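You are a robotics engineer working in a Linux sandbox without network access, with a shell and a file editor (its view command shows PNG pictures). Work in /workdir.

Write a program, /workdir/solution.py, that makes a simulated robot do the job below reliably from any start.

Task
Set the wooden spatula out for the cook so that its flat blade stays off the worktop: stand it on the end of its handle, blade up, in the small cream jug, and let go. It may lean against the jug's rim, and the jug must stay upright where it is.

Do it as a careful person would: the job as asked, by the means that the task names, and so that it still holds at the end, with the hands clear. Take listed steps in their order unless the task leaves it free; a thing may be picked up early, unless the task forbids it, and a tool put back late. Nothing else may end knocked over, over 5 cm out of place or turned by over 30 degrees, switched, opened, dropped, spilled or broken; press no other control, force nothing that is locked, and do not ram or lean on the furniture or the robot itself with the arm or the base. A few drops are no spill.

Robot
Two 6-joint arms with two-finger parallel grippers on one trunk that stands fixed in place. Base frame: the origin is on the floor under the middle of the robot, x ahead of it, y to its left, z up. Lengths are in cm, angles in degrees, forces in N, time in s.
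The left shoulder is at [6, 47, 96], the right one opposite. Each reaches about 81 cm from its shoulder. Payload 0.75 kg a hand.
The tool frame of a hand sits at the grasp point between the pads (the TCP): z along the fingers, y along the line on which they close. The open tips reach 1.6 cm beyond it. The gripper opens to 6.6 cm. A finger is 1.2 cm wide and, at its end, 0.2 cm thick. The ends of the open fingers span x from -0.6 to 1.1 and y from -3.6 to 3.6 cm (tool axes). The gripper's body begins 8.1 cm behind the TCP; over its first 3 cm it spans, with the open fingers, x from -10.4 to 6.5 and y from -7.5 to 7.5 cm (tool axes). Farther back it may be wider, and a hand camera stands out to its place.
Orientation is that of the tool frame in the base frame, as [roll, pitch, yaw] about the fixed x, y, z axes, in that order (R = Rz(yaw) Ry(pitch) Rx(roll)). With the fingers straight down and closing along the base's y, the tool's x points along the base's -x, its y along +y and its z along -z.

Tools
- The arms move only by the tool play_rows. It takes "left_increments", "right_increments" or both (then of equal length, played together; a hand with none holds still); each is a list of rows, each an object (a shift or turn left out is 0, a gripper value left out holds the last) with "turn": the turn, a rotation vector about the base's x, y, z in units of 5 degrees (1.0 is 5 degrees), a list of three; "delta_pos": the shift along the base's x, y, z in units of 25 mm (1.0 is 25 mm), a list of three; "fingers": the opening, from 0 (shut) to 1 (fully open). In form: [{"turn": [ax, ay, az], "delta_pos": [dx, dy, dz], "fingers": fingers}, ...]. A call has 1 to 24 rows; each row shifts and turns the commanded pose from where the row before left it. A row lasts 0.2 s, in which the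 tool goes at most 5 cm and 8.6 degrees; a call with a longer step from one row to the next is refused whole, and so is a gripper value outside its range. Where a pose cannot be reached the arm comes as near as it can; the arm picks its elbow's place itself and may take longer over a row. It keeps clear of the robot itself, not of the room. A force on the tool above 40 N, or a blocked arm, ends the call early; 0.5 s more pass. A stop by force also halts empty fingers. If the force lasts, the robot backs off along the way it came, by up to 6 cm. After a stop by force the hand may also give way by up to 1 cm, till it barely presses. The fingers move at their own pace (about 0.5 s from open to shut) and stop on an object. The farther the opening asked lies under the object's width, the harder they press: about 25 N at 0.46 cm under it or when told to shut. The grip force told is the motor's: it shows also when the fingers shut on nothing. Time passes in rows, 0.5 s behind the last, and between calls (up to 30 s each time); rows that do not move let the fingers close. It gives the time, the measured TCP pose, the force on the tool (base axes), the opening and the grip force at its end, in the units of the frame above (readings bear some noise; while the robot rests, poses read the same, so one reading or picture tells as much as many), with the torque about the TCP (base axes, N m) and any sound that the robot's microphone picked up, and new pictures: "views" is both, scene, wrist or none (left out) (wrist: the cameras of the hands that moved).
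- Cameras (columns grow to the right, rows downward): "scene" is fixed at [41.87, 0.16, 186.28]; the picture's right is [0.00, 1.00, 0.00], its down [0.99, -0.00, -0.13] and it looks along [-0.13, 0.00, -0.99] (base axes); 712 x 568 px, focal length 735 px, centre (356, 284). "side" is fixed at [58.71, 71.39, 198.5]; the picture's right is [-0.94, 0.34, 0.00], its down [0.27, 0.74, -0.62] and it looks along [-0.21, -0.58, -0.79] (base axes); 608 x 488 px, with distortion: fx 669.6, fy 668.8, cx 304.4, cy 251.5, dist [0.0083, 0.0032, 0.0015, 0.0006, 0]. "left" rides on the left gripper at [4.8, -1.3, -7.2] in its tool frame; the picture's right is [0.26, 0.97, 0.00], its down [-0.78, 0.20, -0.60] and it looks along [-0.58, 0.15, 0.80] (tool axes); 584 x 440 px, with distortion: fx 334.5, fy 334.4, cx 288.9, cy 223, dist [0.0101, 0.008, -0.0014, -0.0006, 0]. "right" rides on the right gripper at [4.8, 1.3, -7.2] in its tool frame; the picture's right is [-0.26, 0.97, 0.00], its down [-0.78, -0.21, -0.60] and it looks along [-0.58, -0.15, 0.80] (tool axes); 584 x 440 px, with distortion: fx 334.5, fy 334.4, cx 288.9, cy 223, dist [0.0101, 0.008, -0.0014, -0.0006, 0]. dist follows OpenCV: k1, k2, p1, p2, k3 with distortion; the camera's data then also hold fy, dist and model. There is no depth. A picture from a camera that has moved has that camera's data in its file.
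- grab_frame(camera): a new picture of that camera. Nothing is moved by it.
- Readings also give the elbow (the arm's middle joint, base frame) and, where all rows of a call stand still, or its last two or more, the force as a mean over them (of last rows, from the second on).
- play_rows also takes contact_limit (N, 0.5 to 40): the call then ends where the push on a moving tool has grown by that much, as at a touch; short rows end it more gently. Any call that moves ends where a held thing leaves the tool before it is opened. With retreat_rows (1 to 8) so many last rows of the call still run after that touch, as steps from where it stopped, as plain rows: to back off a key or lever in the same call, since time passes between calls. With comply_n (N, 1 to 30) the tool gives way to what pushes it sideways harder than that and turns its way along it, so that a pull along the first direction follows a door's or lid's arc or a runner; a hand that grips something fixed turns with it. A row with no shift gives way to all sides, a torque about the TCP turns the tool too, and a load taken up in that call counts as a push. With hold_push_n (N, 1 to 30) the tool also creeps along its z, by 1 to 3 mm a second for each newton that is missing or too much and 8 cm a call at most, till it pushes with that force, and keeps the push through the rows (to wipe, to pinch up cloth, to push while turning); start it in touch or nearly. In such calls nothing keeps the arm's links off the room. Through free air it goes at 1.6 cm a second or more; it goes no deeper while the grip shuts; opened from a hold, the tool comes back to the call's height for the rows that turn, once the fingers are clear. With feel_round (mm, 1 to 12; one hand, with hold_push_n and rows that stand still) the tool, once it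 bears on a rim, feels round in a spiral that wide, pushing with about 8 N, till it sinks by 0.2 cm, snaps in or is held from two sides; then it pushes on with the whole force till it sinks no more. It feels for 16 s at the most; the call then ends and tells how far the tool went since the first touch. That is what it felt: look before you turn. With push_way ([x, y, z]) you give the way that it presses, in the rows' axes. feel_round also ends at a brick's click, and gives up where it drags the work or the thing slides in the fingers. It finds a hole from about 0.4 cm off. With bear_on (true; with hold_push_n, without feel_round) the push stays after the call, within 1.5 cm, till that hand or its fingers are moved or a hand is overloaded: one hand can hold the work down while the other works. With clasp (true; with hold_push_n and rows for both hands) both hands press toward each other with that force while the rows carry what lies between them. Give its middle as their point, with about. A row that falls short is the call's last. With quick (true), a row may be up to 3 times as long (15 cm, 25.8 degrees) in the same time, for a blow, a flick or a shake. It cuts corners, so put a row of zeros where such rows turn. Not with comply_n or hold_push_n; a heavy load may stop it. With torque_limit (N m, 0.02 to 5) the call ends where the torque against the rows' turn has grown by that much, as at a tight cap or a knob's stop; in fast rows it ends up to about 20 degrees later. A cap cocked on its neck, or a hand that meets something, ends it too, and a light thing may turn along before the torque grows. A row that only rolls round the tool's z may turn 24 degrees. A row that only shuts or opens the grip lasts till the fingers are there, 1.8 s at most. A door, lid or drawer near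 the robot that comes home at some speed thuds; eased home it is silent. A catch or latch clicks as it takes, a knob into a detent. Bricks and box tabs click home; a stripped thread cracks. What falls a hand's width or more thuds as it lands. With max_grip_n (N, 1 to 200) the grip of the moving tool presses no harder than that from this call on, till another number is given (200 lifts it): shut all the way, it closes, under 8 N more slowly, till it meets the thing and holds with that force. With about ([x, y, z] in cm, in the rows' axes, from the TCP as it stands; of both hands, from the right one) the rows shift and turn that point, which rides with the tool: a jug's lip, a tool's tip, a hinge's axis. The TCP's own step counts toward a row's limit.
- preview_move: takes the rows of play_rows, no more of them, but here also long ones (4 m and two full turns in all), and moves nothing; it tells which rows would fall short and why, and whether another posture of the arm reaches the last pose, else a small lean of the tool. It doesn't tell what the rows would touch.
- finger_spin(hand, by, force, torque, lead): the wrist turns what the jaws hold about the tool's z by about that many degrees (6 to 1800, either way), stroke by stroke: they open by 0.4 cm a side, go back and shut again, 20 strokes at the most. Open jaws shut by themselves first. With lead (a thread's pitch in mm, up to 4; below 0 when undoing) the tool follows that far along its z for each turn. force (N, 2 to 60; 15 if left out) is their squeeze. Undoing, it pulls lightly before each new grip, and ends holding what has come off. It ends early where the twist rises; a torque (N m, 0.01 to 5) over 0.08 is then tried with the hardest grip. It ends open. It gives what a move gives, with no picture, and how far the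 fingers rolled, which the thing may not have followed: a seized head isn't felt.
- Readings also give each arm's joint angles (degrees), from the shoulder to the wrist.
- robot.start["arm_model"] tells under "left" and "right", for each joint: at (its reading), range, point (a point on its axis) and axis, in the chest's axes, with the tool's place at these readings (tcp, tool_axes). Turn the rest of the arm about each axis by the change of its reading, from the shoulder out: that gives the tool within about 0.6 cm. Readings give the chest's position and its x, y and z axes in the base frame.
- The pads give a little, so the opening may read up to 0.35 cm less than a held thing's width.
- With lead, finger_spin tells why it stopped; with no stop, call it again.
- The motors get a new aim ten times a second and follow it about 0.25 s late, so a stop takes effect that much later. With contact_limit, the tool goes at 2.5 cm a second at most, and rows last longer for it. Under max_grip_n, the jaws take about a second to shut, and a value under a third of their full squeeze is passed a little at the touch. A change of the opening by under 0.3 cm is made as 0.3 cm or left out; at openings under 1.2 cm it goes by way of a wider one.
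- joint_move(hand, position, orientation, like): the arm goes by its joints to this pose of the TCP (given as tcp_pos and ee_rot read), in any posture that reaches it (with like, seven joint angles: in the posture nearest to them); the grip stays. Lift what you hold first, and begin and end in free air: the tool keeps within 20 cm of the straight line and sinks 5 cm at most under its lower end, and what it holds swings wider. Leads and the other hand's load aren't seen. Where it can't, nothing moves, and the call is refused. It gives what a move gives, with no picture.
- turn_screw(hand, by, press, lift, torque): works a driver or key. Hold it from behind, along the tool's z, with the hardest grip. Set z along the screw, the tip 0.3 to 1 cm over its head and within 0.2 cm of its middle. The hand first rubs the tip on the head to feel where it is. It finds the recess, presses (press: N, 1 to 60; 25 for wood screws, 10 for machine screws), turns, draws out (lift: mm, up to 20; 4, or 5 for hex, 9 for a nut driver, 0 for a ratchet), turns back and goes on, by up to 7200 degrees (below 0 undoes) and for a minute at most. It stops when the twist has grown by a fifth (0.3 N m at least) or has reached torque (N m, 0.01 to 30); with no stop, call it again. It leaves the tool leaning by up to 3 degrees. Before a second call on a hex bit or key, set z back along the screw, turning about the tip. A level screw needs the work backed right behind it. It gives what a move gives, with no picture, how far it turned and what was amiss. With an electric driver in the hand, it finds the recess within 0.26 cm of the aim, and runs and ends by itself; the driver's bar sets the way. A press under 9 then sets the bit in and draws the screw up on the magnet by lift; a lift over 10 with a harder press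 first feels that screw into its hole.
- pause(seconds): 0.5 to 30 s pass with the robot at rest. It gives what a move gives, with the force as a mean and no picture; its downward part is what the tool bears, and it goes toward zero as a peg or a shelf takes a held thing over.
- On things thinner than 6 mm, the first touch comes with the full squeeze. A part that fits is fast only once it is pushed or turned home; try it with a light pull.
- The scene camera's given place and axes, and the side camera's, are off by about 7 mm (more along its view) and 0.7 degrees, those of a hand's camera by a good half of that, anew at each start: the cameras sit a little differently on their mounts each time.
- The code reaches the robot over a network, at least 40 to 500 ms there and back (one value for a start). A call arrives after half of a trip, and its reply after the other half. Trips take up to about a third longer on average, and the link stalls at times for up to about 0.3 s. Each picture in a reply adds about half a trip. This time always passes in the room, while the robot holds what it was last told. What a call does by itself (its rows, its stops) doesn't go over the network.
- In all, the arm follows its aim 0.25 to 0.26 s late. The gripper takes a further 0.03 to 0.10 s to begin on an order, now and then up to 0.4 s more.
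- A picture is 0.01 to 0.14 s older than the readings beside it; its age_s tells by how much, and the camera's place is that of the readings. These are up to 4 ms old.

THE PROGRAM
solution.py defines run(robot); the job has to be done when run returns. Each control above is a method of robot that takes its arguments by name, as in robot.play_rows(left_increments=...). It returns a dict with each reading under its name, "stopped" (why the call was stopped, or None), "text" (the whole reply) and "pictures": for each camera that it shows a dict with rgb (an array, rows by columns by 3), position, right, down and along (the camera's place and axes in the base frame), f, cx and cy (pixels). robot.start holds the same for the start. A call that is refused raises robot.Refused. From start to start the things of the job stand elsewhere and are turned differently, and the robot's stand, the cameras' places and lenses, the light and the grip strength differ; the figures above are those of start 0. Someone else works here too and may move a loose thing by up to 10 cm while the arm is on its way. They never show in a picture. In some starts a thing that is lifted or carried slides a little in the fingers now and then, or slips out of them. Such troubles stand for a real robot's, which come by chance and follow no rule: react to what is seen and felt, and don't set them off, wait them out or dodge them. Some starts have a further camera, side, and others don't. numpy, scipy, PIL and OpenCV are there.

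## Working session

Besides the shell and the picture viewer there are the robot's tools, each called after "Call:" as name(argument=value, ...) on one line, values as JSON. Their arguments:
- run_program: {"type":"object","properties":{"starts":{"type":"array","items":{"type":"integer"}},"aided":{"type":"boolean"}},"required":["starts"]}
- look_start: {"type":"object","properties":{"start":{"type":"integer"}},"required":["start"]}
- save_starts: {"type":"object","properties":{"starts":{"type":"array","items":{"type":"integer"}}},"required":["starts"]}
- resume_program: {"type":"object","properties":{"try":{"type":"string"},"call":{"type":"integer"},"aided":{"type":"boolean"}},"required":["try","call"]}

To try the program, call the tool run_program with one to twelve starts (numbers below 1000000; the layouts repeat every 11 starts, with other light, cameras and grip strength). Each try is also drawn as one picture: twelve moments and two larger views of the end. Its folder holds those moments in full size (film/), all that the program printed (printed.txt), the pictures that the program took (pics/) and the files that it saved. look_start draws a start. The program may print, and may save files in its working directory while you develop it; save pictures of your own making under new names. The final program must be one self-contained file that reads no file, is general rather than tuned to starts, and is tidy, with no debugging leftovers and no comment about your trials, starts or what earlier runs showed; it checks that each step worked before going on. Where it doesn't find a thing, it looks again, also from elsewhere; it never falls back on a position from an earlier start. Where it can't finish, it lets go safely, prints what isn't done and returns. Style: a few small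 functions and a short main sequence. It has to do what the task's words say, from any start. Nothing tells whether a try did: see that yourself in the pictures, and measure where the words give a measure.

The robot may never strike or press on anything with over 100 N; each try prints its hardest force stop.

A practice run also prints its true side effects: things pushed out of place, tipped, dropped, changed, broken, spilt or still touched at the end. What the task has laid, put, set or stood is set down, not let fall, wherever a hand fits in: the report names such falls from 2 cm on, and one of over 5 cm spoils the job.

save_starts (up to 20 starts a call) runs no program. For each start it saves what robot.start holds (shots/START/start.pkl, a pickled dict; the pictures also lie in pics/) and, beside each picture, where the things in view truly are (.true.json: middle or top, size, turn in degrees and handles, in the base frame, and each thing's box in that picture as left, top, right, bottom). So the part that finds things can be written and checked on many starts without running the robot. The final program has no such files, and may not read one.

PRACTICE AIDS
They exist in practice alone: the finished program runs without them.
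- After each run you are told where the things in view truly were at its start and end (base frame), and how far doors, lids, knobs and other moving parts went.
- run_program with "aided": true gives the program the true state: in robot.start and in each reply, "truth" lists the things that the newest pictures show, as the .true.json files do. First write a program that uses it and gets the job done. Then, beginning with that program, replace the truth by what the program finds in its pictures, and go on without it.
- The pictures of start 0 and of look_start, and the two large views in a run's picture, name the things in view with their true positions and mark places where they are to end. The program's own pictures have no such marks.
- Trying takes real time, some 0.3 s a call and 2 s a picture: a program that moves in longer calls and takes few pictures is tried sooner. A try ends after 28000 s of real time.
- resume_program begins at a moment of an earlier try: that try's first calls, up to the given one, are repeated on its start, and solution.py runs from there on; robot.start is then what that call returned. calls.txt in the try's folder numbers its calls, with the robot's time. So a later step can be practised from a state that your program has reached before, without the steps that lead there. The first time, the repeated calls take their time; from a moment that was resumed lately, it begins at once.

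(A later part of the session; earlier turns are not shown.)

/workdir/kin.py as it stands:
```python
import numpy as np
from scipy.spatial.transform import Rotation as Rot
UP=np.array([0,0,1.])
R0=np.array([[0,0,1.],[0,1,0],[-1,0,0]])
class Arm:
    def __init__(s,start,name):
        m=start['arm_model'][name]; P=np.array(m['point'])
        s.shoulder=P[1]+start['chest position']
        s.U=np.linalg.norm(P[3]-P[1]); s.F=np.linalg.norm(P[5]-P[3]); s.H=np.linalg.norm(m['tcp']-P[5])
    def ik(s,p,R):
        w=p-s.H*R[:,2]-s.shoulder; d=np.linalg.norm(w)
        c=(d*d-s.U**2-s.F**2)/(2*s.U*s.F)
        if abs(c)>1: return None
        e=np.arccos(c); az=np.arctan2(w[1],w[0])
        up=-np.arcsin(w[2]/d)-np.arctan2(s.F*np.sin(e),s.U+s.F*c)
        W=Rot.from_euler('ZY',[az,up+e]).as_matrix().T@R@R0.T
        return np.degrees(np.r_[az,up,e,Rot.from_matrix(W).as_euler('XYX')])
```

```bash
cd /workdir; ls; ls dev runs; wc -l dev/*.py; cat dev/main.py
```

```text
dev
feas.py
kin.py
mont.py
pics
runs
shots
solution.py
start0
summ.py
tile.py
v
dev:
base.py
debug.py
e1.py
e2.py
jerr.py
main.py
motion.py
shape_jug.py
shape_sp.py
tglobal.py
tplan.py
tsight.py
vis0.py
vision.py

runs:
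002_start3
003_start0
003_start1
003_start2
003_start4
   79 dev/base.py
   70 dev/debug.py
   32 dev/e1.py
   80 dev/e2.py
   13 dev/jerr.py
  607 dev/main.py
  203 dev/motion.py
   31 dev/shape_jug.py
   20 dev/shape_sp.py
   19 dev/tglobal.py
   14 dev/tplan.py
   16 dev/tsight.py
    6 dev/vis0.py
   87 dev/vision.py
 1277 total
"""Stand the wooden spatula, handle down, in the cream jug.

One hand picks the spatula up and turns it upright over the jug. The other hand's camera sights the handle's end
against the jug's mouth from two sides, so that the errors of the arms and cameras cancel.
Lengths are in cm, angles in degrees. The spatula's frame lies at the end of its handle, x toward the blade.
"""
import itertools
from collections import namedtuple

import cv2
import numpy as np
from scipy.spatial.transform import Rotation

UP = np.array([0.0, 0.0, 1.0])
TOP = 92.3                  # the worktop
RIM = TOP + 10.0            # the jug's rim
DEPTH = 9.2                 # from the rim to the jug's floor
LENGTH, HALF_THICK = 29.7, 0.55
TRAVEL_Z = RIM + 5.0        # above the things on the worktop, with room for the arm's sag
HOVER = 4.0                 # the handle's end above the rim before it goes in
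SIDE_LEAN = 9.0             # the spatula is set in leaning, so that it settles gently on the rim
HAND = np.array([[0, 3.6, 1.6], [0, -3.6, 1.6], [6.5, 0, -7], [6.5, 0, -11], [-10.4, 0, -8.1], [-10.4, 0, -12],
                 [2, 7.5, -8.1], [2, -7.5, -8.1], [-2, 7.5, -8.1], [-2, -7.5, -8.1], [4, 0, -20], [-4, 0, -20]])
SPATULA_ENDS = np.array([[0, 0, 0], [LENGTH, 3, 0], [LENGTH, -3, 0]])

Pose = namedtuple("Pose", "p R")


class Setback(Exception):
    """A step did not work: the job begins again with a new look."""


# ---------------------------------------------------------------- geometry

def turn(axes, *degrees):
    return Rotation.from_euler(axes, np.squeeze(degrees), degrees=True).as_matrix()


def spin(vector):
    return Rotation.from_rotvec(vector, degrees=True).as_matrix()


def twist(R):
    return Rotation.from_matrix(R).as_rotvec(degrees=True)


def unit(v):
    return v / np.linalg.norm(v)


def bearing(v):
    return np.degrees(np.arctan2(v[1], v[0]))


def apart(a, b):
    """Distance as seen from above."""
    return np.linalg.norm((a - b)[..., :2], axis=-1)


def place(pose, points):
    return pose.p + points @ pose.R.T


def compose(a, b):
    return Pose(place(a, b.p), a.R @ b.R)


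def inverse(a):
    return Pose(-a.R.T @ a.p, a.R.T)


# ---------------------------------------------------------------- seeing

def rings(sections):
    """A body's cross sections, from (place along its x axis, half width, half thickness)."""
    angle = np.linspace(0, 2 * np.pi, 24, endpoint=False)
    return np.array([np.c_[np.full(24, x), w * np.cos(angle), t * np.sin(angle)] for x, w, t in sections])


KNOB = [(0, .1, .1), (.25, .6, .35), (.8, .92, .5), (2, .97, .55), (3, .85, .55), (3.8, .64, .55)]
BLADE = [(22.3, .55, .5), (23, 1, .35), (24.6, 2.55, .25), (25.4, 2.85, .2), (29.3, 2.85, .15), (LENGTH, 1, .1)]
SPATULA = rings(KNOB + BLADE)
HANDLE_END = rings([(-2.5, .6, .55), (0, .6, .55)] + KNOB + [(13, .6, .55)])
SHAFT = rings([(2, .6, .55), (11, .58, .53)])
JUG = rings([(height - 10, r, r) for height, r in
             [(.15, 2.95), (1, 3.2), (2.2, 3.62), (3.5, 3.75), (5, 3.57), (6.5, 3.23), (8, 3), (9, 3), (9.8, 3.1)]])
STANDING = turn("Y", -90)


class Picture:
    """A camera's picture, as a wood tone and a brightness measured against its dark, neutral parts."""

    def __init__(self, robot, name):
        self.camera = robot.grab_frame(camera=name)["pictures"][name]
        self.eye = self.camera["position"]
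        rgb = self.camera["rgb"].astype(np.float32)
        level = rgb.sum(2)
        low, high = np.percentile(level, [15, 55])
        r, g, b = np.moveaxis(rgb / (rgb[(level >= low) & (level <= high)].mean(0) + 1e-3), -1, 0)
        self.wood, self.light = (r - b) / (r + b + 1), np.log(g + 0.5) / 4

    def sample(self, tone, points):
        """The tone where a grid of points shows, NaN outside the picture."""
        c = self.camera
        seen = (points - self.eye) @ np.array([c["right"], c["down"], c["along"]]).T
        x, y = np.moveaxis(seen[..., :2] / np.maximum(seen[..., 2:], 1e-3), -1, 0).clip(-3, 3)
        k1, k2, p1, p2, _ = c.get("dist", np.zeros(5))
        r = x * x + y * y
        gain = 1 + k1 * r + k2 * r * r
        u = c["cx"] + c["f"] * (x * gain + 2 * p1 * x * y + p2 * (r + 2 * x * x))
        v = c["cy"] + c.get("fy", c["f"]) * (y * gain + 2 * p2 * x * y + p1 * (r + 2 * y * y))
        return cv2.remap(tone, u.astype(np.float32), v.astype(np.float32), cv2.INTER_LINEAR, borderValue=np.nan)

    def facing(self, point):
        """The plane through a point that faces the camera."""
        normal = unit(self.eye - point)
        across = unit(np.cross(UP, normal))
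        return Pose(point, np.c_[across, np.cross(normal, across), normal])

    def match(self, tone, body, poses, plane, reach, cell, blank=0):
        """Slide the body's outline, in each of the poses, over the plane. Gives the best fit (0 to 1) and its pose.

        The body's first `blank` sections mark where it must not go on."""
        eye = place(inverse(plane), self.eye)
        bodies = np.array([place(compose(inverse(plane), pose), body) for pose in poses])
        outlines = (eye + (bodies - eye) * eye[2] / (eye[2] - bodies[..., 2:]))[..., :2] / cell
        size, steps = int(np.abs(outlines).max()) + 5, np.round(np.ones(2) * reach / cell).astype(int)
        u, v = np.meshgrid(*[np.arange(-n, n + 1) * cell for n in steps + size])
        edges = slopes(self.sample(tone, place(plane, np.dstack([u, v, 0 * u]))))
        edges /= cv2.dilate(np.linalg.norm(edges, axis=2), np.ones((5, 5)))[..., None] + 0.015
        fits = []
        for pose, outline in zip(poses, outlines):
            _, fit, _, at = cv2.minMaxLoc(cv2.matchTemplate(edges, stencil(outline, size, blank), cv2.TM_CCORR))
            fits.append((fit, Pose(pose.p + plane.R[:, :2] @ (at - steps) * cell, pose.R)))
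        return best(fits)


def best(scored):
    return max(scored, key=lambda item: item[0])


def slopes(image):
    return np.nan_to_num(np.dstack(np.gradient(cv2.GaussianBlur(image, (0, 0), 1.0))))


def stencil(outline, size, blank):
    fine = np.zeros((6 * size + 3, 6 * size + 3), np.float32)
    for i, pair in enumerate(zip(outline, outline[1:])):
        hull = cv2.convexHull(np.round((np.concatenate(pair) + size) * 3 + 1).astype(np.int32))
        cv2.fillConvexPoly(fine, hull, -1.0 if i < blank else 1.0)
    slope = slopes(cv2.resize(fine, (2 * size + 1, 2 * size + 1), interpolation=cv2.INTER_AREA))
    return slope * 0.32 / np.sum(slope ** 2)


def find_spatula(picture, around, reach, yaws):
    """The spatula as it lies on the worktop."""
    body, middle = SPATULA - [LENGTH / 2, 0, 0], np.r_[around[:2], TOP + HALF_THICK]
    for cell in (0.35, 0.2):
        poses = [Pose(middle, turn("Z", yaw)) for yaw in yaws]
        fit, (middle, R) = picture.match(picture.wood, body, poses, Pose(middle, np.eye(3)), reach, cell)
        reach, yaws = 1.5, bearing(R[:, 0]) + np.arange(-3, 3.1, 0.75)
    return fit, Pose(middle - LENGTH / 2 * R[:, 0], R)


def find_jug(picture, around):
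    """The middle of the mouth of a jug that stands on the worktop near a place."""
    mouth = np.r_[around[:2], RIM]
    for reach, cell in ((8, 0.3), (2, 0.2)):
        fit, (mouth, _) = picture.match(picture.light, JUG, [Pose(mouth, STANDING)], Pose(mouth, np.eye(3)), reach, cell)
    return fit, mouth


def sight_jug(picture, mouth):
    """The jug's mouth as a hand's camera sees it, placed by its direction and size."""
    for reach, depth, cell in ((13, 9, 0.25), (2, 4.5, 0.15), (1, 1.5, 0.1)):
        plane = picture.facing(mouth)
        poses = [Pose(mouth + d * plane.R[:, 2], STANDING) for d in np.linspace(-depth, depth, 7)]
        fit, (mouth, _) = picture.match(picture.light, JUG, poses, plane, reach, cell)
    debug("   jug", round(fit, 2), mouth)
    if fit < 0.35:
        raise Setback("the jug is not in sight")
    return mouth


def sight_handle(picture, spatula):
    """The end of the held spatula's handle; only its direction from the camera is measured."""
    for reach, swing, cell in ((10, 36, 0.2), (1, 3, 0.1)):
        plane = picture.facing(spatula.p)
        poses = [Pose(spatula.p, spin(a * plane.R[:, 2]) @ spatula.R) for a in np.linspace(-swing, swing, 25)]
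        fit, spatula = picture.match(picture.wood, HANDLE_END, poses, plane, reach, cell, blank=1)
    debug("   handle", round(fit, 2), spatula.p, spatula.R[:, 0])
    if fit < 0.25:
        raise Setback("the spatula's handle is not in sight")
    return spatula


def shaft_in_jug(picture, mouth):
    """Whether the handle rises out of the jug's mouth."""
    plane = picture.facing(sight_jug(picture, mouth))
    poses = [Pose(plane.p, spin(a * plane.R[:, 2]) @ STANDING) for a in range(-36, 37, 2)]
    fit, pose = picture.match(picture.wood, SHAFT, poses, plane, (3, 0), 0.15)
    debug("   shaft", round(fit, 2), pose.p - plane.p, pose.R[:, 0])
    return fit > 0.3


def agreed(sightings, enough):
    """The place on which the cameras agree best, or None. A sighting is (camera, fit, points)."""
    groups = []
    for _, _, here in sightings:
        near = sorted((s for s in sightings if apart(s[2], here).max() < 6), key=lambda s: s[1])
        _, fits, points = zip(*{s[0]: s for s in near}.values())
        weights = np.maximum(np.array(fits) - 0.25, 1e-6)
        groups.append((weights.sum(), np.average(points, axis=0, weights=weights)))
    support, points = best(groups)
    debug("   support", round(support, 2), [(round(s[1], 2), s[2].round(1).tolist()) for s in sightings if s[1] > 0.4])
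    return points if support > enough else None


# ---------------------------------------------------------------- moving

class Arm:
    """One arm. `aim` is the commanded pose of its tool, `pose` the measured one, and `grasp` the tool's pose in the
    frame of the spatula while it holds that."""

    WRIST_ZERO = turn("Y", 90)

    def __init__(self, robot, name):
        self.robot, self.name, self.grasp = robot, name, None
        model = robot.start["arm_model"][name]
        shoulder, elbow, wrist = np.array(model["point"])[[1, 3, 5]]
        self.shoulder = shoulder + robot.start["chest position"]
        self.side = np.sign(self.shoulder[1])
        self.upper, self.fore, self.hand = map(np.linalg.norm, (elbow - shoulder, wrist - elbow, model["tcp"] - wrist))
        self.read(robot.start)
        self.aim = self.pose
        camera = robot.start["pictures"][name]
        self.eye, self.gaze = place(inverse(self.pose), camera["position"]), self.pose.R.T @ camera["along"]

    def read(self, reply):
        self.pose = Pose(np.array(reply[self.name + "_tcp_pos"]), turn("xyz", *reply[self.name + "_ee_rot"]))
        self.gap = reply[self.name + "_finger_gap"]

    def joints(self, pose):
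        """Waist, upper arm's pitch, elbow and the three wrist angles that give a pose."""
        wrist = pose.p - self.hand * pose.R[:, 2] - self.shoulder
        far = np.linalg.norm(wrist)
        elbow = np.arccos(np.clip((far ** 2 - self.upper ** 2 - self.fore ** 2) / (2 * self.upper * self.fore), -1, 1))
        pitch = -np.arcsin(wrist[2] / far) - np.arctan2(self.fore * np.sin(elbow), self.upper + self.fore * np.cos(elbow))
        q = np.r_[bearing(wrist), np.degrees([pitch, elbow])]
        in_forearm = turn("ZY", q[0], q[1] + q[2]).T @ pose.R @ self.WRIST_ZERO.T
        return np.r_[q, Rotation.from_matrix(in_forearm).as_euler("XYX", degrees=True)]

    def pose_at(self, q):
        upper, fore = turn("ZY", q[0], q[1]), turn("ZY", q[0], q[1] + q[2])
        R = fore @ turn("XYX", *q[3:]) @ self.WRIST_ZERO
        return Pose(self.shoulder + self.upper * upper[:, 0] + self.fore * fore[:, 0] + self.hand * R[:, 2], R)

    def strain(self, pose):
        """0 for an easy pose, more near the joints' limits and straight postures, infinite out of reach."""
        waist, pitch, elbow, roll, bend, wrist = self.joints(pose)
        room = np.array([130 - abs(waist), -12 - pitch, pitch + 150, elbow - 15, 150 - elbow,
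                         170 - abs(roll), bend - 12, 122 - bend, 170 - abs(wrist)])
        return np.inf if room.min() <= 0 else np.sum(np.clip(1 - room / 25, 0, 1) ** 2)

    def looking_at(self, target, azimuth, elevation, distance):
        """The pose in which this hand's camera sees the target from that side."""
        ray = -turn("ZY", azimuth, -elevation)[:, 0]
        R = Rotation.align_vectors([ray, UP], [self.gaze, [-1, 0, 0]], weights=[np.inf, 1])[0].as_matrix()
        return Pose(target - distance * ray - R @ self.eye, R)

    def look(self):
        return Picture(self.robot, self.name)

    def spatula(self):
        return compose(self.pose, inverse(self.grasp))

    def play(self, rows):
        reply = self.robot.play_rows(**{self.name + "_increments": rows})
        self.read(reply)
        if reply["stopped"]:
            self.aim = self.pose
        debug_move(self, reply)
        if self.grasp and self.gap < 0.4:
            self.grasp = None
            raise Setback("the spatula slipped out of the fingers")
        if reply["stopped"]:
            raise Setback(reply["stopped"])

    def grip(self, *openings):
        self.play([{"fingers": opening} for opening in openings] + [{}])

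    def follow(self, poses):
        for first in range(0, len(poses), 24):
            rows = []
            for pose in poses[first:first + 24]:
                rows.append({"delta_pos": ((pose.p - self.aim.p) / 2.5).tolist(),
                             "turn": (twist(pose.R @ self.aim.R.T) / 5).tolist()})
                self.aim = pose
            self.play(rows)

    def shift(self, by):
        steps = np.linspace(0, 1, int(np.linalg.norm(by) / 1.2) + 2)[1:]
        self.follow([Pose(self.aim.p + by * s, self.aim.R) for s in steps])

    def swing(self, postures):
        poses = [self.aim]
        for a, b in zip([self.joints(self.aim)] + postures, postures):
            for q in np.linspace(a, b, int(np.abs(b - a).max() * 2) + 2):
                pose = self.pose_at(q)
                if np.linalg.norm(pose.p - poses[-1].p) > 2.5 or np.linalg.norm(twist(pose.R @ poses[-1].R.T)) > 5:
                    poses.append(pose)
        self.follow(poses[1:] + [self.pose_at(postures[-1])])

    def cleared(self, q, height, mouth=None):
        """The posture, raised until hand and load are above that height and folded until they are off the jug."""
        points = np.r_[HAND, place(inverse(self.grasp), SPATULA_ENDS)] if self.grasp else HAND
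        while q[1] > -150:
            now = place(self.pose_at(q), points)
            if now[:, 2].min() < height:
                q = q + [0, -0.25, 0, 0, 0, 0]
            elif mouth is not None and apart(now, mouth).min() < 16:
                q = q + [0, -0.5, 0.5, 0, 0, 0]
            else:
                break
        return q

    def travel(self, goal, height=0, around=None):
        """Go over the things on the worktop (and around a jug) to the goal, or to that height above it.

        The move ends downward: the shoulder lags far more when it rises."""
        q = self.cleared(self.joints(goal), height)
        way = [self.cleared(w, TRAVEL_Z, around) for w in np.linspace(self.joints(self.aim), q, 16)]
        way[-1][1] = min(way[-1][1], q[1] - 4)
        self.swing(way + [q])

    def touch_down(self, goal):
        """Sink onto the goal until the worktop holds the hand up, then take the pressure off."""
        self.swing([self.joints(Pose(goal.p + 1.0 * UP, goal.R))])
        while self.aim.p[2] > goal.p[2] - 2.5 and (self.pose.p[2] - self.aim.p[2] < 1.3 or self.pose.p[2] > goal.p[2] + 2):
            self.shift(-0.5 * UP)
        debug("   touched", self.pose.p[2] - goal.p[2])
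        self.shift((self.pose.p[2] - self.aim.p[2] - 0.2) * UP)


# ---------------------------------------------------------------- planning

def hold(along, tilt, flip):
    """The tool's pose in the spatula's frame: fingertips on the worktop, the hand tilted toward the blade."""
    R = turn("Y", 180 + tilt) @ turn("Z", flip)
    return Pose(np.array([along, 0, 0]) - (1.6 - HALF_THICK) * R[:, 2], R)


def upright(mouth, stance, height):
    """The spatula's pose with its end that high above the rim; it enters at the middle and ends leaning."""
    R = turn("ZYZ", stance[0], -90 - stance[1], stance[2])
    slant = (R[:, 0] / R[2, 0] - UP) * min(0, height + DEPTH / 2)
    return Pose(mouth + height * UP + slant, R)


def crowding(pose, mouth):
    """0 where the gripper's body is well clear of jug and worktop, infinite where it may touch."""
    points = place(pose, HAND[2:])
    room = min(np.maximum(apart(points, mouth) - 8, points[:, 2] - RIM).min(), points[:, 2].min() - TOP - 2)
    return np.inf if room < 0.5 else np.clip(1 - room / 4, 0, 1) ** 2


def cheapest(options):
    return min(options, key=lambda option: option[0])


def plan_entry(arm, grasp, mouth):
    """The easiest stance (heading, lean toward the hand, lean to the side) for putting the spatula in."""
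    options = []
    for swerve, lean in itertools.product(range(-60, 61, 10), (-8, 0, 8)):
        stance = bearing(mouth - arm.shoulder) + swerve, lean, arm.side * SIDE_LEAN
        poses = [compose(upright(mouth, stance, height), grasp) for height in (HOVER, -3, -DEPTH)]
        rolls = np.array([arm.joints(pose)[[3, 5]] for pose in poses])
        effort = np.ptp(rolls, axis=0).max() / 150 + np.abs(rolls).sum() / 3000 + abs(swerve) / 200
        in_the_way = max(0, swerve * arm.side) / 30
        options.append((max(map(arm.strain, poses)) + crowding(poses[-1], mouth) + effort + in_the_way, stance))
    return cheapest(options)


def grasp_options(arms, alongs, tilts):
    return [((tilt / 35) ** 2 + abs(along - 18) / 10 + flip / 600, arm, hold(along, tilt, flip))
            for arm, along, tilt, flip in itertools.product(arms, alongs, tilts, (0, 180))]


def entry_options(arms, mouth):
    """The grasps from which the spatula can go into the jug."""
    options = [(cost + plan_entry(arm, grasp, mouth)[0], arm, grasp)
               for cost, arm, grasp in grasp_options(arms, (16, 18), range(-20, 21, 10))]
    return [option for option in options if np.isfinite(option[0])]


def plan_grasp(options, spatula, mouth):
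    """The easiest of the options for a spatula that lies there; its cost is infinite if none reaches it."""
    poses = [compose(spatula, grasp) for _, _, grasp in options]
    return cheapest([(np.inf, None, None)] + [(cost + arm.strain(pose) + crowding(pose, mouth), arm, grasp)
                                              for (cost, arm, grasp), pose in zip(options, poses)])


def plan_spot(arm, grasp, mouth, bare):
    """The best bare spot on which the arm can lay the spatula down for a new grasp."""
    options, spots = entry_options(arm.pair, mouth), [(np.inf, None)]
    for x, y, yaw in itertools.product(range(36, 53, 4), range(-18, 37, 6), range(0, 360, 20)):
        R = turn("Z", yaw)
        spot = Pose(np.array([x, y, TOP + HALF_THICK]) - LENGTH / 2 * R[:, 0], R)
        pose = compose(spot, grasp)
        cost = arm.strain(pose) + crowding(pose, mouth)
        if np.isfinite(cost) and bare(spot, mouth):
            effort = np.abs(arm.joints(pose) - arm.joints(arm.aim)).max() / 300
            spots.append((cost + effort + min(plan_grasp(options, spot, mouth)[0], 50), spot))
    debug("   spot", cheapest(spots))
    return cheapest(spots)[1]


def plan_views(helper, held, mouth):
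    """Two poses from which the free hand sees the jug from different sides, clear of the holding hand."""
    sides = {}
    for azimuth, elevation, distance in itertools.product(range(0, 360, 10), (20, 28, 36), (37, 43, 50)):
        pose = helper.looking_at(mouth + 3 * UP, azimuth, elevation, distance)
        room = np.linalg.norm(place(pose, HAND)[:, None] - place(held, HAND), axis=2).min()
        cost = helper.strain(pose) + max(0, 3 - room / 5) ** 2 + distance / 40 - elevation / 60
        if room > 9 and cost < sides.get(azimuth, (np.inf,))[0]:
            sides[azimuth] = cost, pose, (azimuth, elevation, distance)
    pairs = [(sides[a][0] + sides[b][0] + 4 * np.cos(np.radians(a - b)) ** 2, [sides[a][1], sides[b][1]], sides[a][2], sides[b][2])
             for a, b in itertools.combinations(sides, 2) if abs(np.sin(np.radians(a - b))) > 0.45]
    if not pairs:
        raise Setback("the free hand cannot see the jug from two sides")
    debug("   views", cheapest(pairs)[2:])
    return sorted(cheapest(pairs)[1], key=lambda pose: pose.p[0])


# ---------------------------------------------------------------- the job

LOOKOUTS = [(15, 125, 40, 45), (5, 150, 35, 40), (35, 165, 45, 36)]


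def lookout(arm, index=0):
    y, azimuth, elevation, distance = LOOKOUTS[index]
    return arm.looking_at(np.array([45, arm.side * y, TOP]), arm.side * azimuth, elevation, distance)


def survey(robot, arms, mouth):
    """Find spatula and jug with all cameras, from one lookout after another."""
    spatulas, jugs, pictures = [], [], []
    for index in range(len(LOOKOUTS)):
        for arm in arms:
            arm.travel(lookout(arm, index), around=mouth)
        for name in robot.start["pictures"]:
            pictures.append(picture := Picture(robot, name))
            fit, spatula = find_spatula(picture, np.array([48, 5]), (24, 48), range(0, 360, 4))
            spatulas.append(((name, index), fit, place(spatula, np.array([[0, 0, 0], [LENGTH, 0, 0]]))))
            for tile in itertools.product((32, 46, 60), range(-42, 43, 14)):
                jugs.append(((name, index), *find_jug(picture, np.array(tile))))
        ends, found = agreed(spatulas, 0.4), agreed(jugs, 0.4)
        if ends is not None and found is not None:
            return Pose(ends[0], turn("Z", bearing(ends[1] - ends[0]))), found, pictures
    raise Setback("the %s is not in sight" % ("spatula" if ends is None else "jug"))


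def bare_test(pictures, spatula):
    """A test of whether a spot showed nothing but dark worktop, or the spatula itself, and is clear of the jug."""
    grid = np.dstack(np.meshgrid(np.arange(-1, LENGTH + 2), np.arange(-4, 5), 0)).astype(float)

    def bare(spot, mouth):
        points = place(spot, grid)
        itself = (np.abs(place(inverse(spatula), points) - [LENGTH / 2, 0, 0]) < [19, 7, 1]).all(-1)
        light = np.array([picture.sample(picture.light, points) for picture in pictures])
        dark = (light < 0.22).sum(0) > (light >= 0.22).sum(0)
        return apart(points, mouth).min() > 10 and (dark | itself).all()
    return bare


def pick_up(arm, grasp, spatula):
    for height in (9, 2.5):
        arm.grip(1)
        goal = compose(spatula, grasp)
        if height > 5:
            arm.travel(goal, TOP + height)
        else:
            arm.swing([arm.cleared(arm.joints(goal), TOP + height)])
        fit, seen = find_spatula(arm.look(), place(spatula, np.array([LENGTH / 2, 0, 0])), 13,
                                 bearing(spatula.R[:, 0]) + np.arange(-45, 46, 3))
        miss = compose(seen, grasp).p - goal.p
        debug("   wrist", height, round(fit, 2), spatula.R.T @ miss, bearing(seen.R[:, 0]) - bearing(spatula.R[:, 0]))
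        if fit < 0.25 or np.linalg.norm(miss) > 4.5 or np.isinf(arm.strain(compose(seen, grasp))):
            raise Setback("the spatula is not where it was seen")
        spatula = seen
    arm.grip(0.6)
    arm.touch_down(compose(spatula, grasp))
    arm.grip(0)
    if not 0.6 < arm.gap < 1.5:
        arm.grip(0.6)
        raise Setback("the fingers did not shut on the handle")
    arm.grasp = grasp


def lay_down(arm, spot):
    goal = compose(spot, arm.grasp)
    arm.travel(goal, TOP + 3)
    arm.touch_down(goal)
    arm.grasp = None
    arm.grip(0.3, 0.6)


def sight(arm, helper, views, mouth):
    """Measure the held spatula against the jug. Corrects the arm's grasp; gives the mouth in the arm's readings."""
    held, rays, normals, gaps = arm.spatula(), [], [], []
    for view in views:
        if np.linalg.norm(view.p - helper.aim.p) > 0.1:
            helper.travel(view, around=mouth)
        picture = helper.look()
        jug, end = sight_jug(picture, mouth), sight_handle(picture, held)
        ray = unit(end.p - picture.eye)
        rays.append(np.eye(3) - np.outer(ray, ray))
        gaps.append(rays[-1] @ (end.p - jug))
        normals.append(unit(np.cross(ray, end.R[:, 0])))
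    offset = np.linalg.lstsq(np.vstack(rays), np.concatenate(gaps), rcond=None)[0]
    axis = unit(np.linalg.solve(np.transpose(normals) @ normals + 0.05 * np.eye(3), held.R[:, 0]))
    R = Rotation.align_vectors([axis], [held.R[:, 0]])[0].as_matrix() @ held.R
    pinch = place(held, np.array([arm.grasp.p[0], 0, 0]))
    end = pinch - axis * (pinch[2] - RIM - offset[2]) / axis[2]
    arm.grasp = compose(inverse(Pose(end, R)), arm.pose)
    debug("   sight", offset, "res", np.linalg.norm(np.vstack(rays) @ offset - np.concatenate(gaps)), "axis", axis, "turned", twist(R @ held.R.T), "L", arm.grasp.p)
    debug_truth(arm, offset, axis)
    return end - offset


def line_up(arm, helper, mouth):
    """Bring the handle's end over the jug's mouth, until two sightings in a row agree."""
    stance = None
    for attempt in range(7):
        if stance is None:
            cost, stance = plan_entry(arm, arm.grasp, mouth)
            debug("   entry", cost, stance)
            if np.isinf(cost):
                raise Setback("this grasp does not reach into the jug")
            views = plan_views(helper, compose(upright(mouth, stance, HOVER), arm.grasp), mouth)
            height = RIM + HOVER + 4
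        arm.travel(compose(upright(mouth, stance, HOVER), arm.grasp), height)
        before, seen = arm.grasp, sight(arm, helper, views := views[::-1], mouth)
        slid = np.linalg.norm(inverse(before).p - inverse(arm.grasp).p)
        moved, mouth = apart(seen, mouth), seen
        debug("   moved", moved, "slid", slid)
        if moved > 4 or slid > 4:
            stance = None
        elif not height and moved < 1 and slid < 1.5:
            return mouth, stance
        height = 0
    raise Setback("the sightings of the jug do not agree")


def lower(arm, mouth, stance):
    """Lower the spatula into the jug until it stands on its floor."""
    for height in (HOVER - 1, 1.5, 0, -2, -4, -6, -7.5):
        by = upright(mouth, stance, height).p - arm.spatula().p
        arm.shift(np.r_[by[:2], min(by[2], 0)])
    for _ in range(8):
        by = upright(mouth, stance, -DEPTH).p - arm.spatula().p
        debug("   lower", by)
        if by[2] > -0.15 or arm.pose.p[2] - arm.aim.p[2] > 1.5:
            break
        arm.shift(np.r_[by[:2] / 2, np.clip(by[2], -0.9, -0.5)])
    if by[2] < -1.5:
        raise Setback("the spatula does not go down to the jug's floor")


def let_go(arm):
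    arm.grasp = None
    arm.grip(*np.linspace(0.25, 1, 10))
    arm.shift(-15 * unit(arm.aim.R[:, 2] * [1, 1, 0]) + 3 * UP)


def run(robot):
    arms = [Arm(robot, "left"), Arm(robot, "right")]
    for arm in arms:
        arm.pair = arms
    mouth = None
    for attempt in range(8):
        try:
            spatula, mouth, pictures = survey(robot, arms, mouth)
            bare = bare_test(pictures, spatula)
            cost, arm, grasp = plan_grasp(entry_options(arms, mouth), spatula, mouth)
            debug("plan", cost, arm and arm.name, grasp and grasp.p, spatula.p, bearing(spatula.R[:, 0]), mouth)
            if cost > 3:
                cost, arm, grasp = plan_grasp(grasp_options(arms, range(10, 21, 2), range(-30, 31, 10)), spatula, mouth)
                if arm is None:
                    raise Setback("the spatula is out of reach")
                pick_up(arm, grasp, spatula)
                lay_down(arm, plan_spot(arm, grasp, mouth, bare) or spatula)
                continue
            helper = arms[arm is arms[0]]
            pick_up(arm, grasp, spatula)
            mouth, stance = line_up(arm, helper, mouth)
            lower(arm, mouth, stance)
            let_go(arm)
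            if shaft_in_jug(helper.look(), mouth):
                print("The spatula stands in the jug.")
                return
        except Setback as setback:
            print("Setback:", setback)
            for arm in arms:
                if arm.grasp:
                    lay_down(arm, plan_spot(arm, arm.grasp, mouth, bare) or spatula)
    print("Not done: the spatula does not stand in the jug.")
```

```bash
cd /workdir; cat dev/debug.py; cat dev/tsight.py; cat feas.py | head -40; cat tile.py
```

```text
# ---- development only
import pickle
np.set_printoptions(precision=2, suppress=True, linewidth=200)
LOG = []
TRUTH = {}


def debug(*a):
    print(*[round(float(x), 2) if isinstance(x, (float, np.floating)) else x for x in a])


def debug_move(arm, r):
    n = arm.name
    extra = [l for l in r['text'].splitlines() if 'sound' in l or 'heard' in l or 'thud' in l]
    print(f"      t={r['t']} {n[0]} p={arm.pose.p} err={(arm.pose.p-arm.aim.p).round(1)} gap={arm.gap} F={r[n+'_wrist_force']} q={np.round(r[n+'_joint angles']).astype(int)[[0,1,3,4,5,6]]} {r['stopped'] or ''} {extra or ''}")


def true_state():
    s, j = TRUTH.get('wooden spatula'), TRUTH.get('milk jug')
    if not (s and j):
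        return None
    c = np.array(s['centre']); a = unit(c - np.array(s['handles'][0]))
    return c - 14.85 * a, a, np.r_[(np.array(j['centre']) - 1.83 * turn('Z', j['yaw'])[:, 0])[:2], RIM]


def debug_truth(arm, offset, axis):
    t = true_state()
    if t:
        debug('   TRUE offset', t[0] - t[2], 'error', offset - (t[0] - t[2]), 'axis error', np.degrees(axis - t[1]))


class Spy:
    def __init__(self, robot):
        self.robot, self.start, self.Refused = robot, robot.start, robot.Refused
        LOG.append(('start', robot.start))

    def note(self, r):
        for t in r.get('truth', []):
            if 'centre' in t and t['name'] in ('wooden spatula', 'milk jug'):
                old = TRUTH.get(t['name'])
                if not old or np.abs(np.array(old['centre']) - t['centre']).max() > 0.25:
                    print('   TRUTH', t['name'], t['centre'], t['yaw'], t['tilt'])
                TRUTH[t['name']] = t
        return r

    def grab_frame(self, camera):
        import inspect
        r = self.note(self.robot.grab_frame(camera=camera))
        LOG.append(([f.function for f in inspect.stack()[1:6]], r))
        return r

    def __getattr__(self, name):
        def call(**kw):
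            r = self.note(getattr(self.robot, name)(**kw))
            LOG.append((name, r))
            return r
        return call


real_run = run


def run(robot):
    try:
        real_run(Spy(robot))
    finally:
        pickle.dump(LOG, open('log.pkl', 'wb'))
        print('.' * 1500)
import sys,pickle,time; sys.path[:0]=['/workdir']
from solution import *
class Rb:
    def __init__(s,r): s.r=r
    def grab_frame(s,camera): return s.r
for run_ in ('003_start0','003_start1','003_start4'):
    L=pickle.load(open(f'runs/{run_}/log.pkl','rb')); rb=Rb(None); rb.start=L[0][1]; arm=Arm(rb,'left'); print(run_, [ (k,round(arm.strain(lookout(arm,k)),2),arm.joints(lookout(arm,k)).round()) for k in range(3)])
    for tag,r in L:
        if tag in('view0','view1','h2.5','back'):
            for t in r['truth']:
                if 'centre' in t: TRUTH[t['name']]=t
            tip,a,m=true_state(); pic=Picture(Rb(r),'right'); t=time.time(); print(tag)
            if tag=='back': print(shaft_in_jug(pic,m),a); continue
            R=upright(m,(-80,0,0),0).R
            j=sight_jug(pic,m+[1,-1,0]); e=sight_handle(pic,Pose(m+4*UP,R)); ray=unit(e.p-pic.eye); P=np.eye(3)-np.outer(ray,ray)
            print('      err',P@(e.p-j-(tip-m)),'axis',np.degrees(unit(np.cross(ray,e.R[:,0]))@a).round(1),round(time.time()-t,1))
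import pickle,json,glob,numpy as np,warnings
from kin import *
def truth(s):
    th={}
    for f in glob.glob(f'shots/{s}/pics/*.true.json'):
        for t in json.load(open(f))['things']: th[(t['name'],'top' in t)]=t
    sp=th[('wooden spatula',False)]; j=th[('milk jug',False)]
    y=np.radians(j['yaw']); jp=np.array(j['centre'][:2])-1.83*np.array([np.cos(y),np.sin(y)])
    return np.array(sp['centre']),sp['yaw'],jp,j['yaw']
if __name__=='__main__':
  d=pickle.load(open('shots/0/start.pkl','rb'))
  arms={n:Arm(d,n) for n in('left','right')}
  for n,a in arms.items():
    print(a.U,a.F,a.H,a.ik(np.array(d[n+'_tcp_pos']),Rot.from_euler('xyz',d[n+'_ee_rot'],degrees=True).as_matrix()),d[n+'_joint angles'])
  def Rin(th,s):
    t=np.radians(th); z=np.array([-np.sin(t),0,-np.cos(t)]); x=s*np.array([np.cos(t),0,-np.sin(t)])
    return np.c_[x,np.cross(z,x),z]
  for st in range(11):
    c,yaw,jp,_=truth(st)
    S=Rot.from_euler('z',yaw,degrees=True).as_matrix()
    print(st,c,yaw,jp.round(1))
    for n,arm in arms.items():
      for L in (15,18):
        row=[]
        for th in (-30,-20,-10,0,10,20,30):
            Ri=Rin(th,1); off=np.array([L,0,0])-1.1*Ri[:,2]
            q=arm.ik(c-14.85*S[:,0]+S@off+[0,0,3],S@Ri)
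            best=-1
            r=jp-arm.shoulder[:2]; az=np.degrees(np.arctan2(r[1],r[0]))
            for lean in (10,):
                U=Rot.from_euler('ZY',[az,-90-lean],degrees=True).as_matrix()
                q2=arm.ik(np.r_[jp,105]+U@off,U@Ri)
            row.append(f"{th}:{'--' if q is None else int(q[2])}/{'--' if q2 is None else int(q2[2])}({'--' if q2 is None else int(q2[4])})")
        if any(':--' not in r for r in row): print('   ',n,L,'  '.join(row))
import sys,cv2,numpy as np
out=sys.argv[1]; ncol=int(sys.argv[2]); W=int(sys.argv[3])
ims=[]
for f in sys.argv[4:]:
    im=cv2.imread(f); H=int(W*0.77); im=cv2.resize(im,(W,H),interpolation=cv2.INTER_AREA)
    cv2.putText(im,f.split('/')[-1][:-4],(5,18),0,0.55,(0,255,255),2); ims.append(im)
while len(ims)%ncol: ims.append(np.zeros_like(ims[0]))
cv2.imwrite(out,np.vstack([np.hstack(ims[i:i+ncol]) for i in range(0,len(ims),ncol)]))
```

Call:
run_program(starts=[0,1,2,3], aided=true)

```text
start 0: the program ran to its end; ended at 98 s after 45 calls; force stops 0; side effects: none; picture: runs/005_start0/film.png
truly, at the start (base frame, cm): wooden spatula middle [44.4, 17.8, 92.9], turned -143.0 degrees; milk jug top [36.9, -12.2, 93.1], turned -57.0 degrees; milk jug middle [37.9, -13.7, 97.3], turned -57.0 degrees
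truly, at the end (base frame, cm): wooden spatula middle [40.8, -10.7, 106.6], turned 18.0 degrees; milk jug top [36.9, -12.2, 93.1], turned -57.0 degrees; milk jug middle [37.9, -13.7, 97.3], turned -57.0 degrees; clear clip box middle [69.0, -6.2, 96.9], turned -90.0 degrees; kitchen scale tare button middle [63.9, -58.7, 94.2], slid to -0.0 (shut 0.0, open 0.2); grey-blue bowl middle [70.0, -29.2, 96.5], turned -90.0 degrees
truly, parts that move: cutlery drawer slides from 0 (shut) to 420 (open) mm: 0 at the start, 0 to 0 on the way, 0 at the end; kitchen scale tare button slides from 0 (shut) to 2 (open) mm: -0 at the start, -0 to -0 on the way, -0 at the end
3] 19.0 91
      t=88.8 l p=[ 39.11 -10.51 110.62] err=[ 0.4 -0.  -1.1] gap=0.99 F=[9.5, -10.2, 2.0] q=[ 51  28  75  99  33 -99]  
   lower [-0.13 -0.08 -0.76]
   TRUTH wooden spatula [40.0, -10.8, 108.9] 20.0 92
      t=89.8 l p=[ 39.1  -10.44 110.25] err=[ 0.4  0.1 -0.7] gap=0.99 F=[8.1, -7.1, 3.3] q=[  51   28   76  101   33 -101]  
   lower [-0.19 -0.08 -0.38]
   TRUTH wooden spatula [39.9, -10.9, 108.6] 21.0 92
      t=90.7 l p=[ 38.97 -10.45 109.93] err=[ 0.4  0.1 -0.5] gap=0.99 F=[6.3, -7.0, 2.7] q=[  51   28   76  103   33 -103]  
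   lower [-0.08 -0.03 -0.06]
   TRUTH wooden spatula [40.8, -10.7, 106.6] 18.0 89
      t=94.1 l p=[ 38.8  -10.47 109.95] err=[ 0.2  0.1 -0.5] gap=6.61 F=[2.3, -1.6, 1.7] q=[  51   28   76  103   33 -103]  
      t=97.4 l p=[ 37.09   3.85 112.33] err=[ 0.4 -0.5 -1.1] gap=6.61 F=[11.8, -12.5, 1.0] q=[  39    6  105  103   46 -107]  
   jug 0.54 [ 38.12 -12.58 103.69]
   shaft 0.76 [ 1.47 -0.31  0.  ] [ 0.33 -0.1   0.94]
The spatula stands in the jug.
............................................................................................................................................................................................................................................................................................................................................................................................................................................................................................................................................................................................................................................................................................................................................................................................................................................................................................................................................................................................................................................................................................................................................................................................................................................................................................................................................................................................................................................................................................................................................................

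start 1: the program ran to its end; ended at 178 s after 74 calls; force stops 0; side effects: none; picture: runs/005_start1/film.png
truly, at the start (base frame, cm): wooden spatula middle [47.5, 19.1, 92.9], turned 99.0 degrees; milk jug top [50.8, -6.3, 93.1], turned 137.0 degrees; milk jug middle [49.5, -5.1, 97.3], turned 137.0 degrees
truly, at the end (base frame, cm): wooden spatula middle [53.1, -2.8, 106.6], turned 61.0 degrees; milk jug top [50.8, -6.3, 93.1], turned 137.0 degrees; milk jug middle [49.5, -5.1, 97.3], turned 137.0 degrees; clear clip box middle [69.0, 7.1, 96.9], turned -90.0 degrees; kitchen scale tare button middle [63.9, -45.4, 94.2], slid to -0.0 (shut 0.0, open 0.2); grey-blue bowl middle [70.0, -15.9, 96.5], turned -90.0 degrees; kitchen scale middle [72.5, -39.9, 93.2], turned -90.0 degrees; front lid clip middle [82.5, 5.1, 92.9], turned to 0.0 degrees (shut 0.0, open 90.0); small baking tray middle [73.5, 38.1, 93.5], turned -88.0 degrees
truly, parts that move: kitchen scale tare button slides from 0 (shut) to 2 (open) mm: -0 at the start, -0 to -0 on the way, -0 at the end; cutlery drawer slides from 0 (shut) to 420 (open) mm: 0 at the start, 0 to 0 on the way, 0 at the end; front lid clip turns from 0 (shut) to 90 (open) degrees: 0 at the start, 0 to 0 on the way, 0 at the end; left lid clip turns from 0 (shut) to 90 (open) degrees: 0 at the start, 0 to 0 on the way, 0 at the end; right lid clip turns from 0 (shut) to 90 (open) degrees: 0 at the start, 0 to 0 on the way, 0 at the end
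 -4.41 113.87] err=[ 0.2  0.1 -3.6] gap=0.95 F=[28.1, -20.7, 3.7] q=[ 38  38  48  68  38 -59]  
   lower [-0.14 -0.38 -1.71]
   TRUTH wooden spatula [53.8, -5.8, 109.1] 35.0 92
      t=170.7 l p=[ 53.41  -4.63 112.96] err=[ 0.1  0.1 -3.6] gap=0.95 F=[26.8, -19.6, 2.8] q=[ 38  38  50  70  38 -62]  
   lower [-0.04 -0.15 -0.79]
   TRUTH wooden spatula [53.7, -5.8, 108.3] 36.0 92
      t=171.6 l p=[ 53.36  -4.64 112.19] err=[ 0.1  0.1 -3.6] gap=0.95 F=[27.1, -18.9, 2.3] q=[ 38  38  52  72  37 -64]  
   lower [ 0.05 -0.15 -0.03]
   TRUTH wooden spatula [53.9, -3.6, 106.8] 50.0 105
      t=174.6 l p=[ 53.3   -4.61 112.27] err=[-0.   0.2 -3.5] gap=6.6 F=[20.1, -15.5, 0.9] q=[ 38  38  52  71  37 -64]  
   TRUTH wooden spatula [53.1, -2.8, 106.6] 61.0 114
      t=178.0 l p=[ 48.97   9.64 116.72] err=[ 0.1  0.1 -2.1] gap=6.6 F=[17.9, -10.0, 1.9] q=[ 26  12  86  83  47 -80]  
   jug 0.52 [ 49.62  -5.89 102.63]
   shaft 0.65 [ 0.59 -0.1   0.  ] [ 0.09 -0.02  1.  ]
The spatula stands in the jug.
.........................................................................................................................................................................................................................................................................................................................................................................................................................................................................................................................................................................................................................................................................................................................................................................................................................................................................................................................................................................................................................................................................................................................................................................................................................................................................................................................................................................................................................................................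...................................................................................................

start 2: the program ran to its end; ended at 128 s after 57 calls; force stops 0; side effects: none; picture: runs/005_start2/film.png
truly, at the start (base frame, cm): wooden spatula middle [45.8, 24.6, 92.9], turned 51.0 degrees; milk jug top [39.0, -3.7, 93.1], turned 66.0 degrees; milk jug middle [39.7, -2.0, 97.3], turned 66.0 degrees; kitchen scale tare button middle [63.9, -49.3, 94.2], slid to -0.0 (shut 0.0, open 0.2)
truly, at the end (base frame, cm): wooden spatula middle [42.7, -5.6, 106.7], turned -24.0 degrees; milk jug top [39.0, -3.7, 93.1], turned 66.0 degrees; milk jug middle [39.7, -2.0, 97.3], turned 66.0 degrees; clear clip box middle [69.0, 3.2, 96.9], turned -90.0 degrees; grey-blue bowl middle [70.0, -19.8, 96.5], turned -90.0 degrees; kitchen scale tare button middle [63.9, -49.3, 94.2], slid to -0.0 (shut 0.0, open 0.2)
truly, parts that move: kitchen scale tare button slides from 0 (shut) to 2 (open) mm: -0 at the start, -0 to -0 on the way, -0 at the end; cutlery drawer slides from 0 (shut) to 420 (open) mm: 0 at the start, 0 to 0 on the way, 0 at the end; front lid clip turns from 0 (shut) to 90 (open) degrees: 0 at the start, 0 to 0 on the way, 0 at the end
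 -4.9, 109.6] -20.0 79
      t=120.0 l p=[ 43.07  -4.82 113.06] err=[ 0.5 -0.4 -2.7] gap=0.96 F=[18.5, -17.0, 3.7] q=[ 45  24  67  56  40 -53]  
   lower [-0.36  0.11 -1.74]
   TRUTH wooden spatula [42.7, -4.8, 108.8] -19.0 79
      t=120.8 l p=[ 42.87  -4.66 112.2 ] err=[ 0.5 -0.3 -2.7] gap=0.96 F=[17.9, -16.6, 2.5] q=[ 45  23  70  58  38 -56]  
   lower [-0.19 -0.03 -0.87]
   TRUTH wooden spatula [42.6, -4.9, 108.0] -19.0 79
      t=121.7 l p=[ 42.72  -4.74 111.45] err=[ 0.5 -0.4 -2.6] gap=0.96 F=[15.8, -15.2, 2.6] q=[ 45  23  71  60  38 -58]  
   lower [-0.04  0.09 -0.12]
   TRUTH wooden spatula [42.7, -5.6, 106.7] -24.0 71
      t=125.0 l p=[ 42.69  -4.72 111.5 ] err=[ 0.4 -0.4 -2.5] gap=6.56 F=[13.8, -12.7, 2.5] q=[ 45  23  72  60  37 -58]  
      t=128.2 l p=[ 39.79  10.02 115.65] err=[ 0.6 -0.3 -1.4] gap=6.56 F=[14.5, -10.4, 2.2] q=[ 32   0  97  68  48 -70]  
   jug 0.62 [ 40.19  -4.3  101.58]
   shaft 0.71 [ 2.05 -0.44  0.  ] [ 0.39 -0.15  0.91]
The spatula stands in the jug.
.........................................................................................................................................................................................................................................................................................................................................................................................................................................................................................................................................................................................................................................................................................................................................................................................................................................................................................................................................................................................................................................................................................................................................................................................................................................................................................................................................................................................................................................................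...................................................................................................

start 3: the program ran to its end; ended at 257 s after 107 calls; force stops 0; side effects: none; picture: runs/005_start3/film.png
truly, at the start (base frame, cm): wooden spatula middle [45.4, 16.2, 92.9], turned -166.0 degrees; milk jug top [45.0, -3.0, 93.1], turned 21.0 degrees; milk jug middle [46.7, -2.3, 97.3], turned 21.0 degrees
truly, at the end (base frame, cm): wooden spatula middle [45.9, 1.1, 106.8], turned 69.0 degrees; milk jug top [45.0, -3.0, 93.1], turned 21.0 degrees; milk jug middle [46.7, -2.3, 97.3], turned 21.0 degrees; clear clip box middle [69.0, 14.9, 96.9], turned -90.0 degrees; kitchen scale middle [72.5, -32.1, 93.2], turned -90.0 degrees; grey-blue bowl middle [70.0, -8.1, 96.5], turned -90.0 degrees
truly, parts that move: kitchen scale tare button slides from 0 (shut) to 2 (open) mm: -0 at the start, -0 to -0 on the way, -0 at the end; front lid clip turns from 0 (shut) to 90 (open) degrees: 0 at the start, 0 to 0 on the way, 0 at the end
tula [45.8, -3.4, 108.8] 4.0 87
      t=247.0 l p=[ 45.59  -2.45 112.53] err=[ 0.3 -0.3 -1.2] gap=0.95 F=[12.8, -10.1, 2.4] q=[ 43  20  80  86  29 -86]  
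   lower [ 0.01  0.   -0.52]
   TRUTH wooden spatula [45.7, -3.4, 108.4] 6.0 87
      t=248.0 l p=[ 45.51  -2.44 112.18] err=[ 0.3 -0.3 -1. ] gap=0.95 F=[12.4, -9.5, 2.5] q=[ 43  20  81  88  28 -88]  
   lower [ 0.04  0.04 -0.16]
      t=249.1 l p=[ 45.47  -2.41 112.01] err=[ 0.2 -0.2 -0.7] gap=0.95 F=[10.6, -8.1, 3.9] q=[ 43  20  82  89  28 -89]  
   lower [0.02 0.08 0.02]
   TRUTH wooden spatula [47.7, -2.8, 107.5] 13.0 86
      t=253.3 l p=[ 45.48  -2.4  111.91] err=[ 0.2 -0.2 -0.8] gap=6.56 F=[-0.1, -0.2, -1.1] q=[ 43  20  82  89  28 -89]  
   TRUTH wooden spatula [45.9, 1.1, 106.8] 69.0 109
      t=256.8 l p=[ 41.28  11.77 114.93] err=[ 0.5 -0.4 -0.8] gap=6.56 F=[13.8, -10.1, 0.6] q=[ 30  -3 107  90  41 -93]  
   jug 0.57 [ 45.49  -2.72 103.28]
   shaft 0.65 [ 0.15 -0.03  0.  ] [ 0.09 -0.02  1.  ]
The spatula stands in the jug.
............................................................................................................................................................................................................................................................................................................................................................................................................................................................................................................................................................................................................................................................................................................................................................................................................................................................................................................................................................................................................................................................................................................................................................................................................................................................................................................................................................................................................................................................................................................................................................
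```

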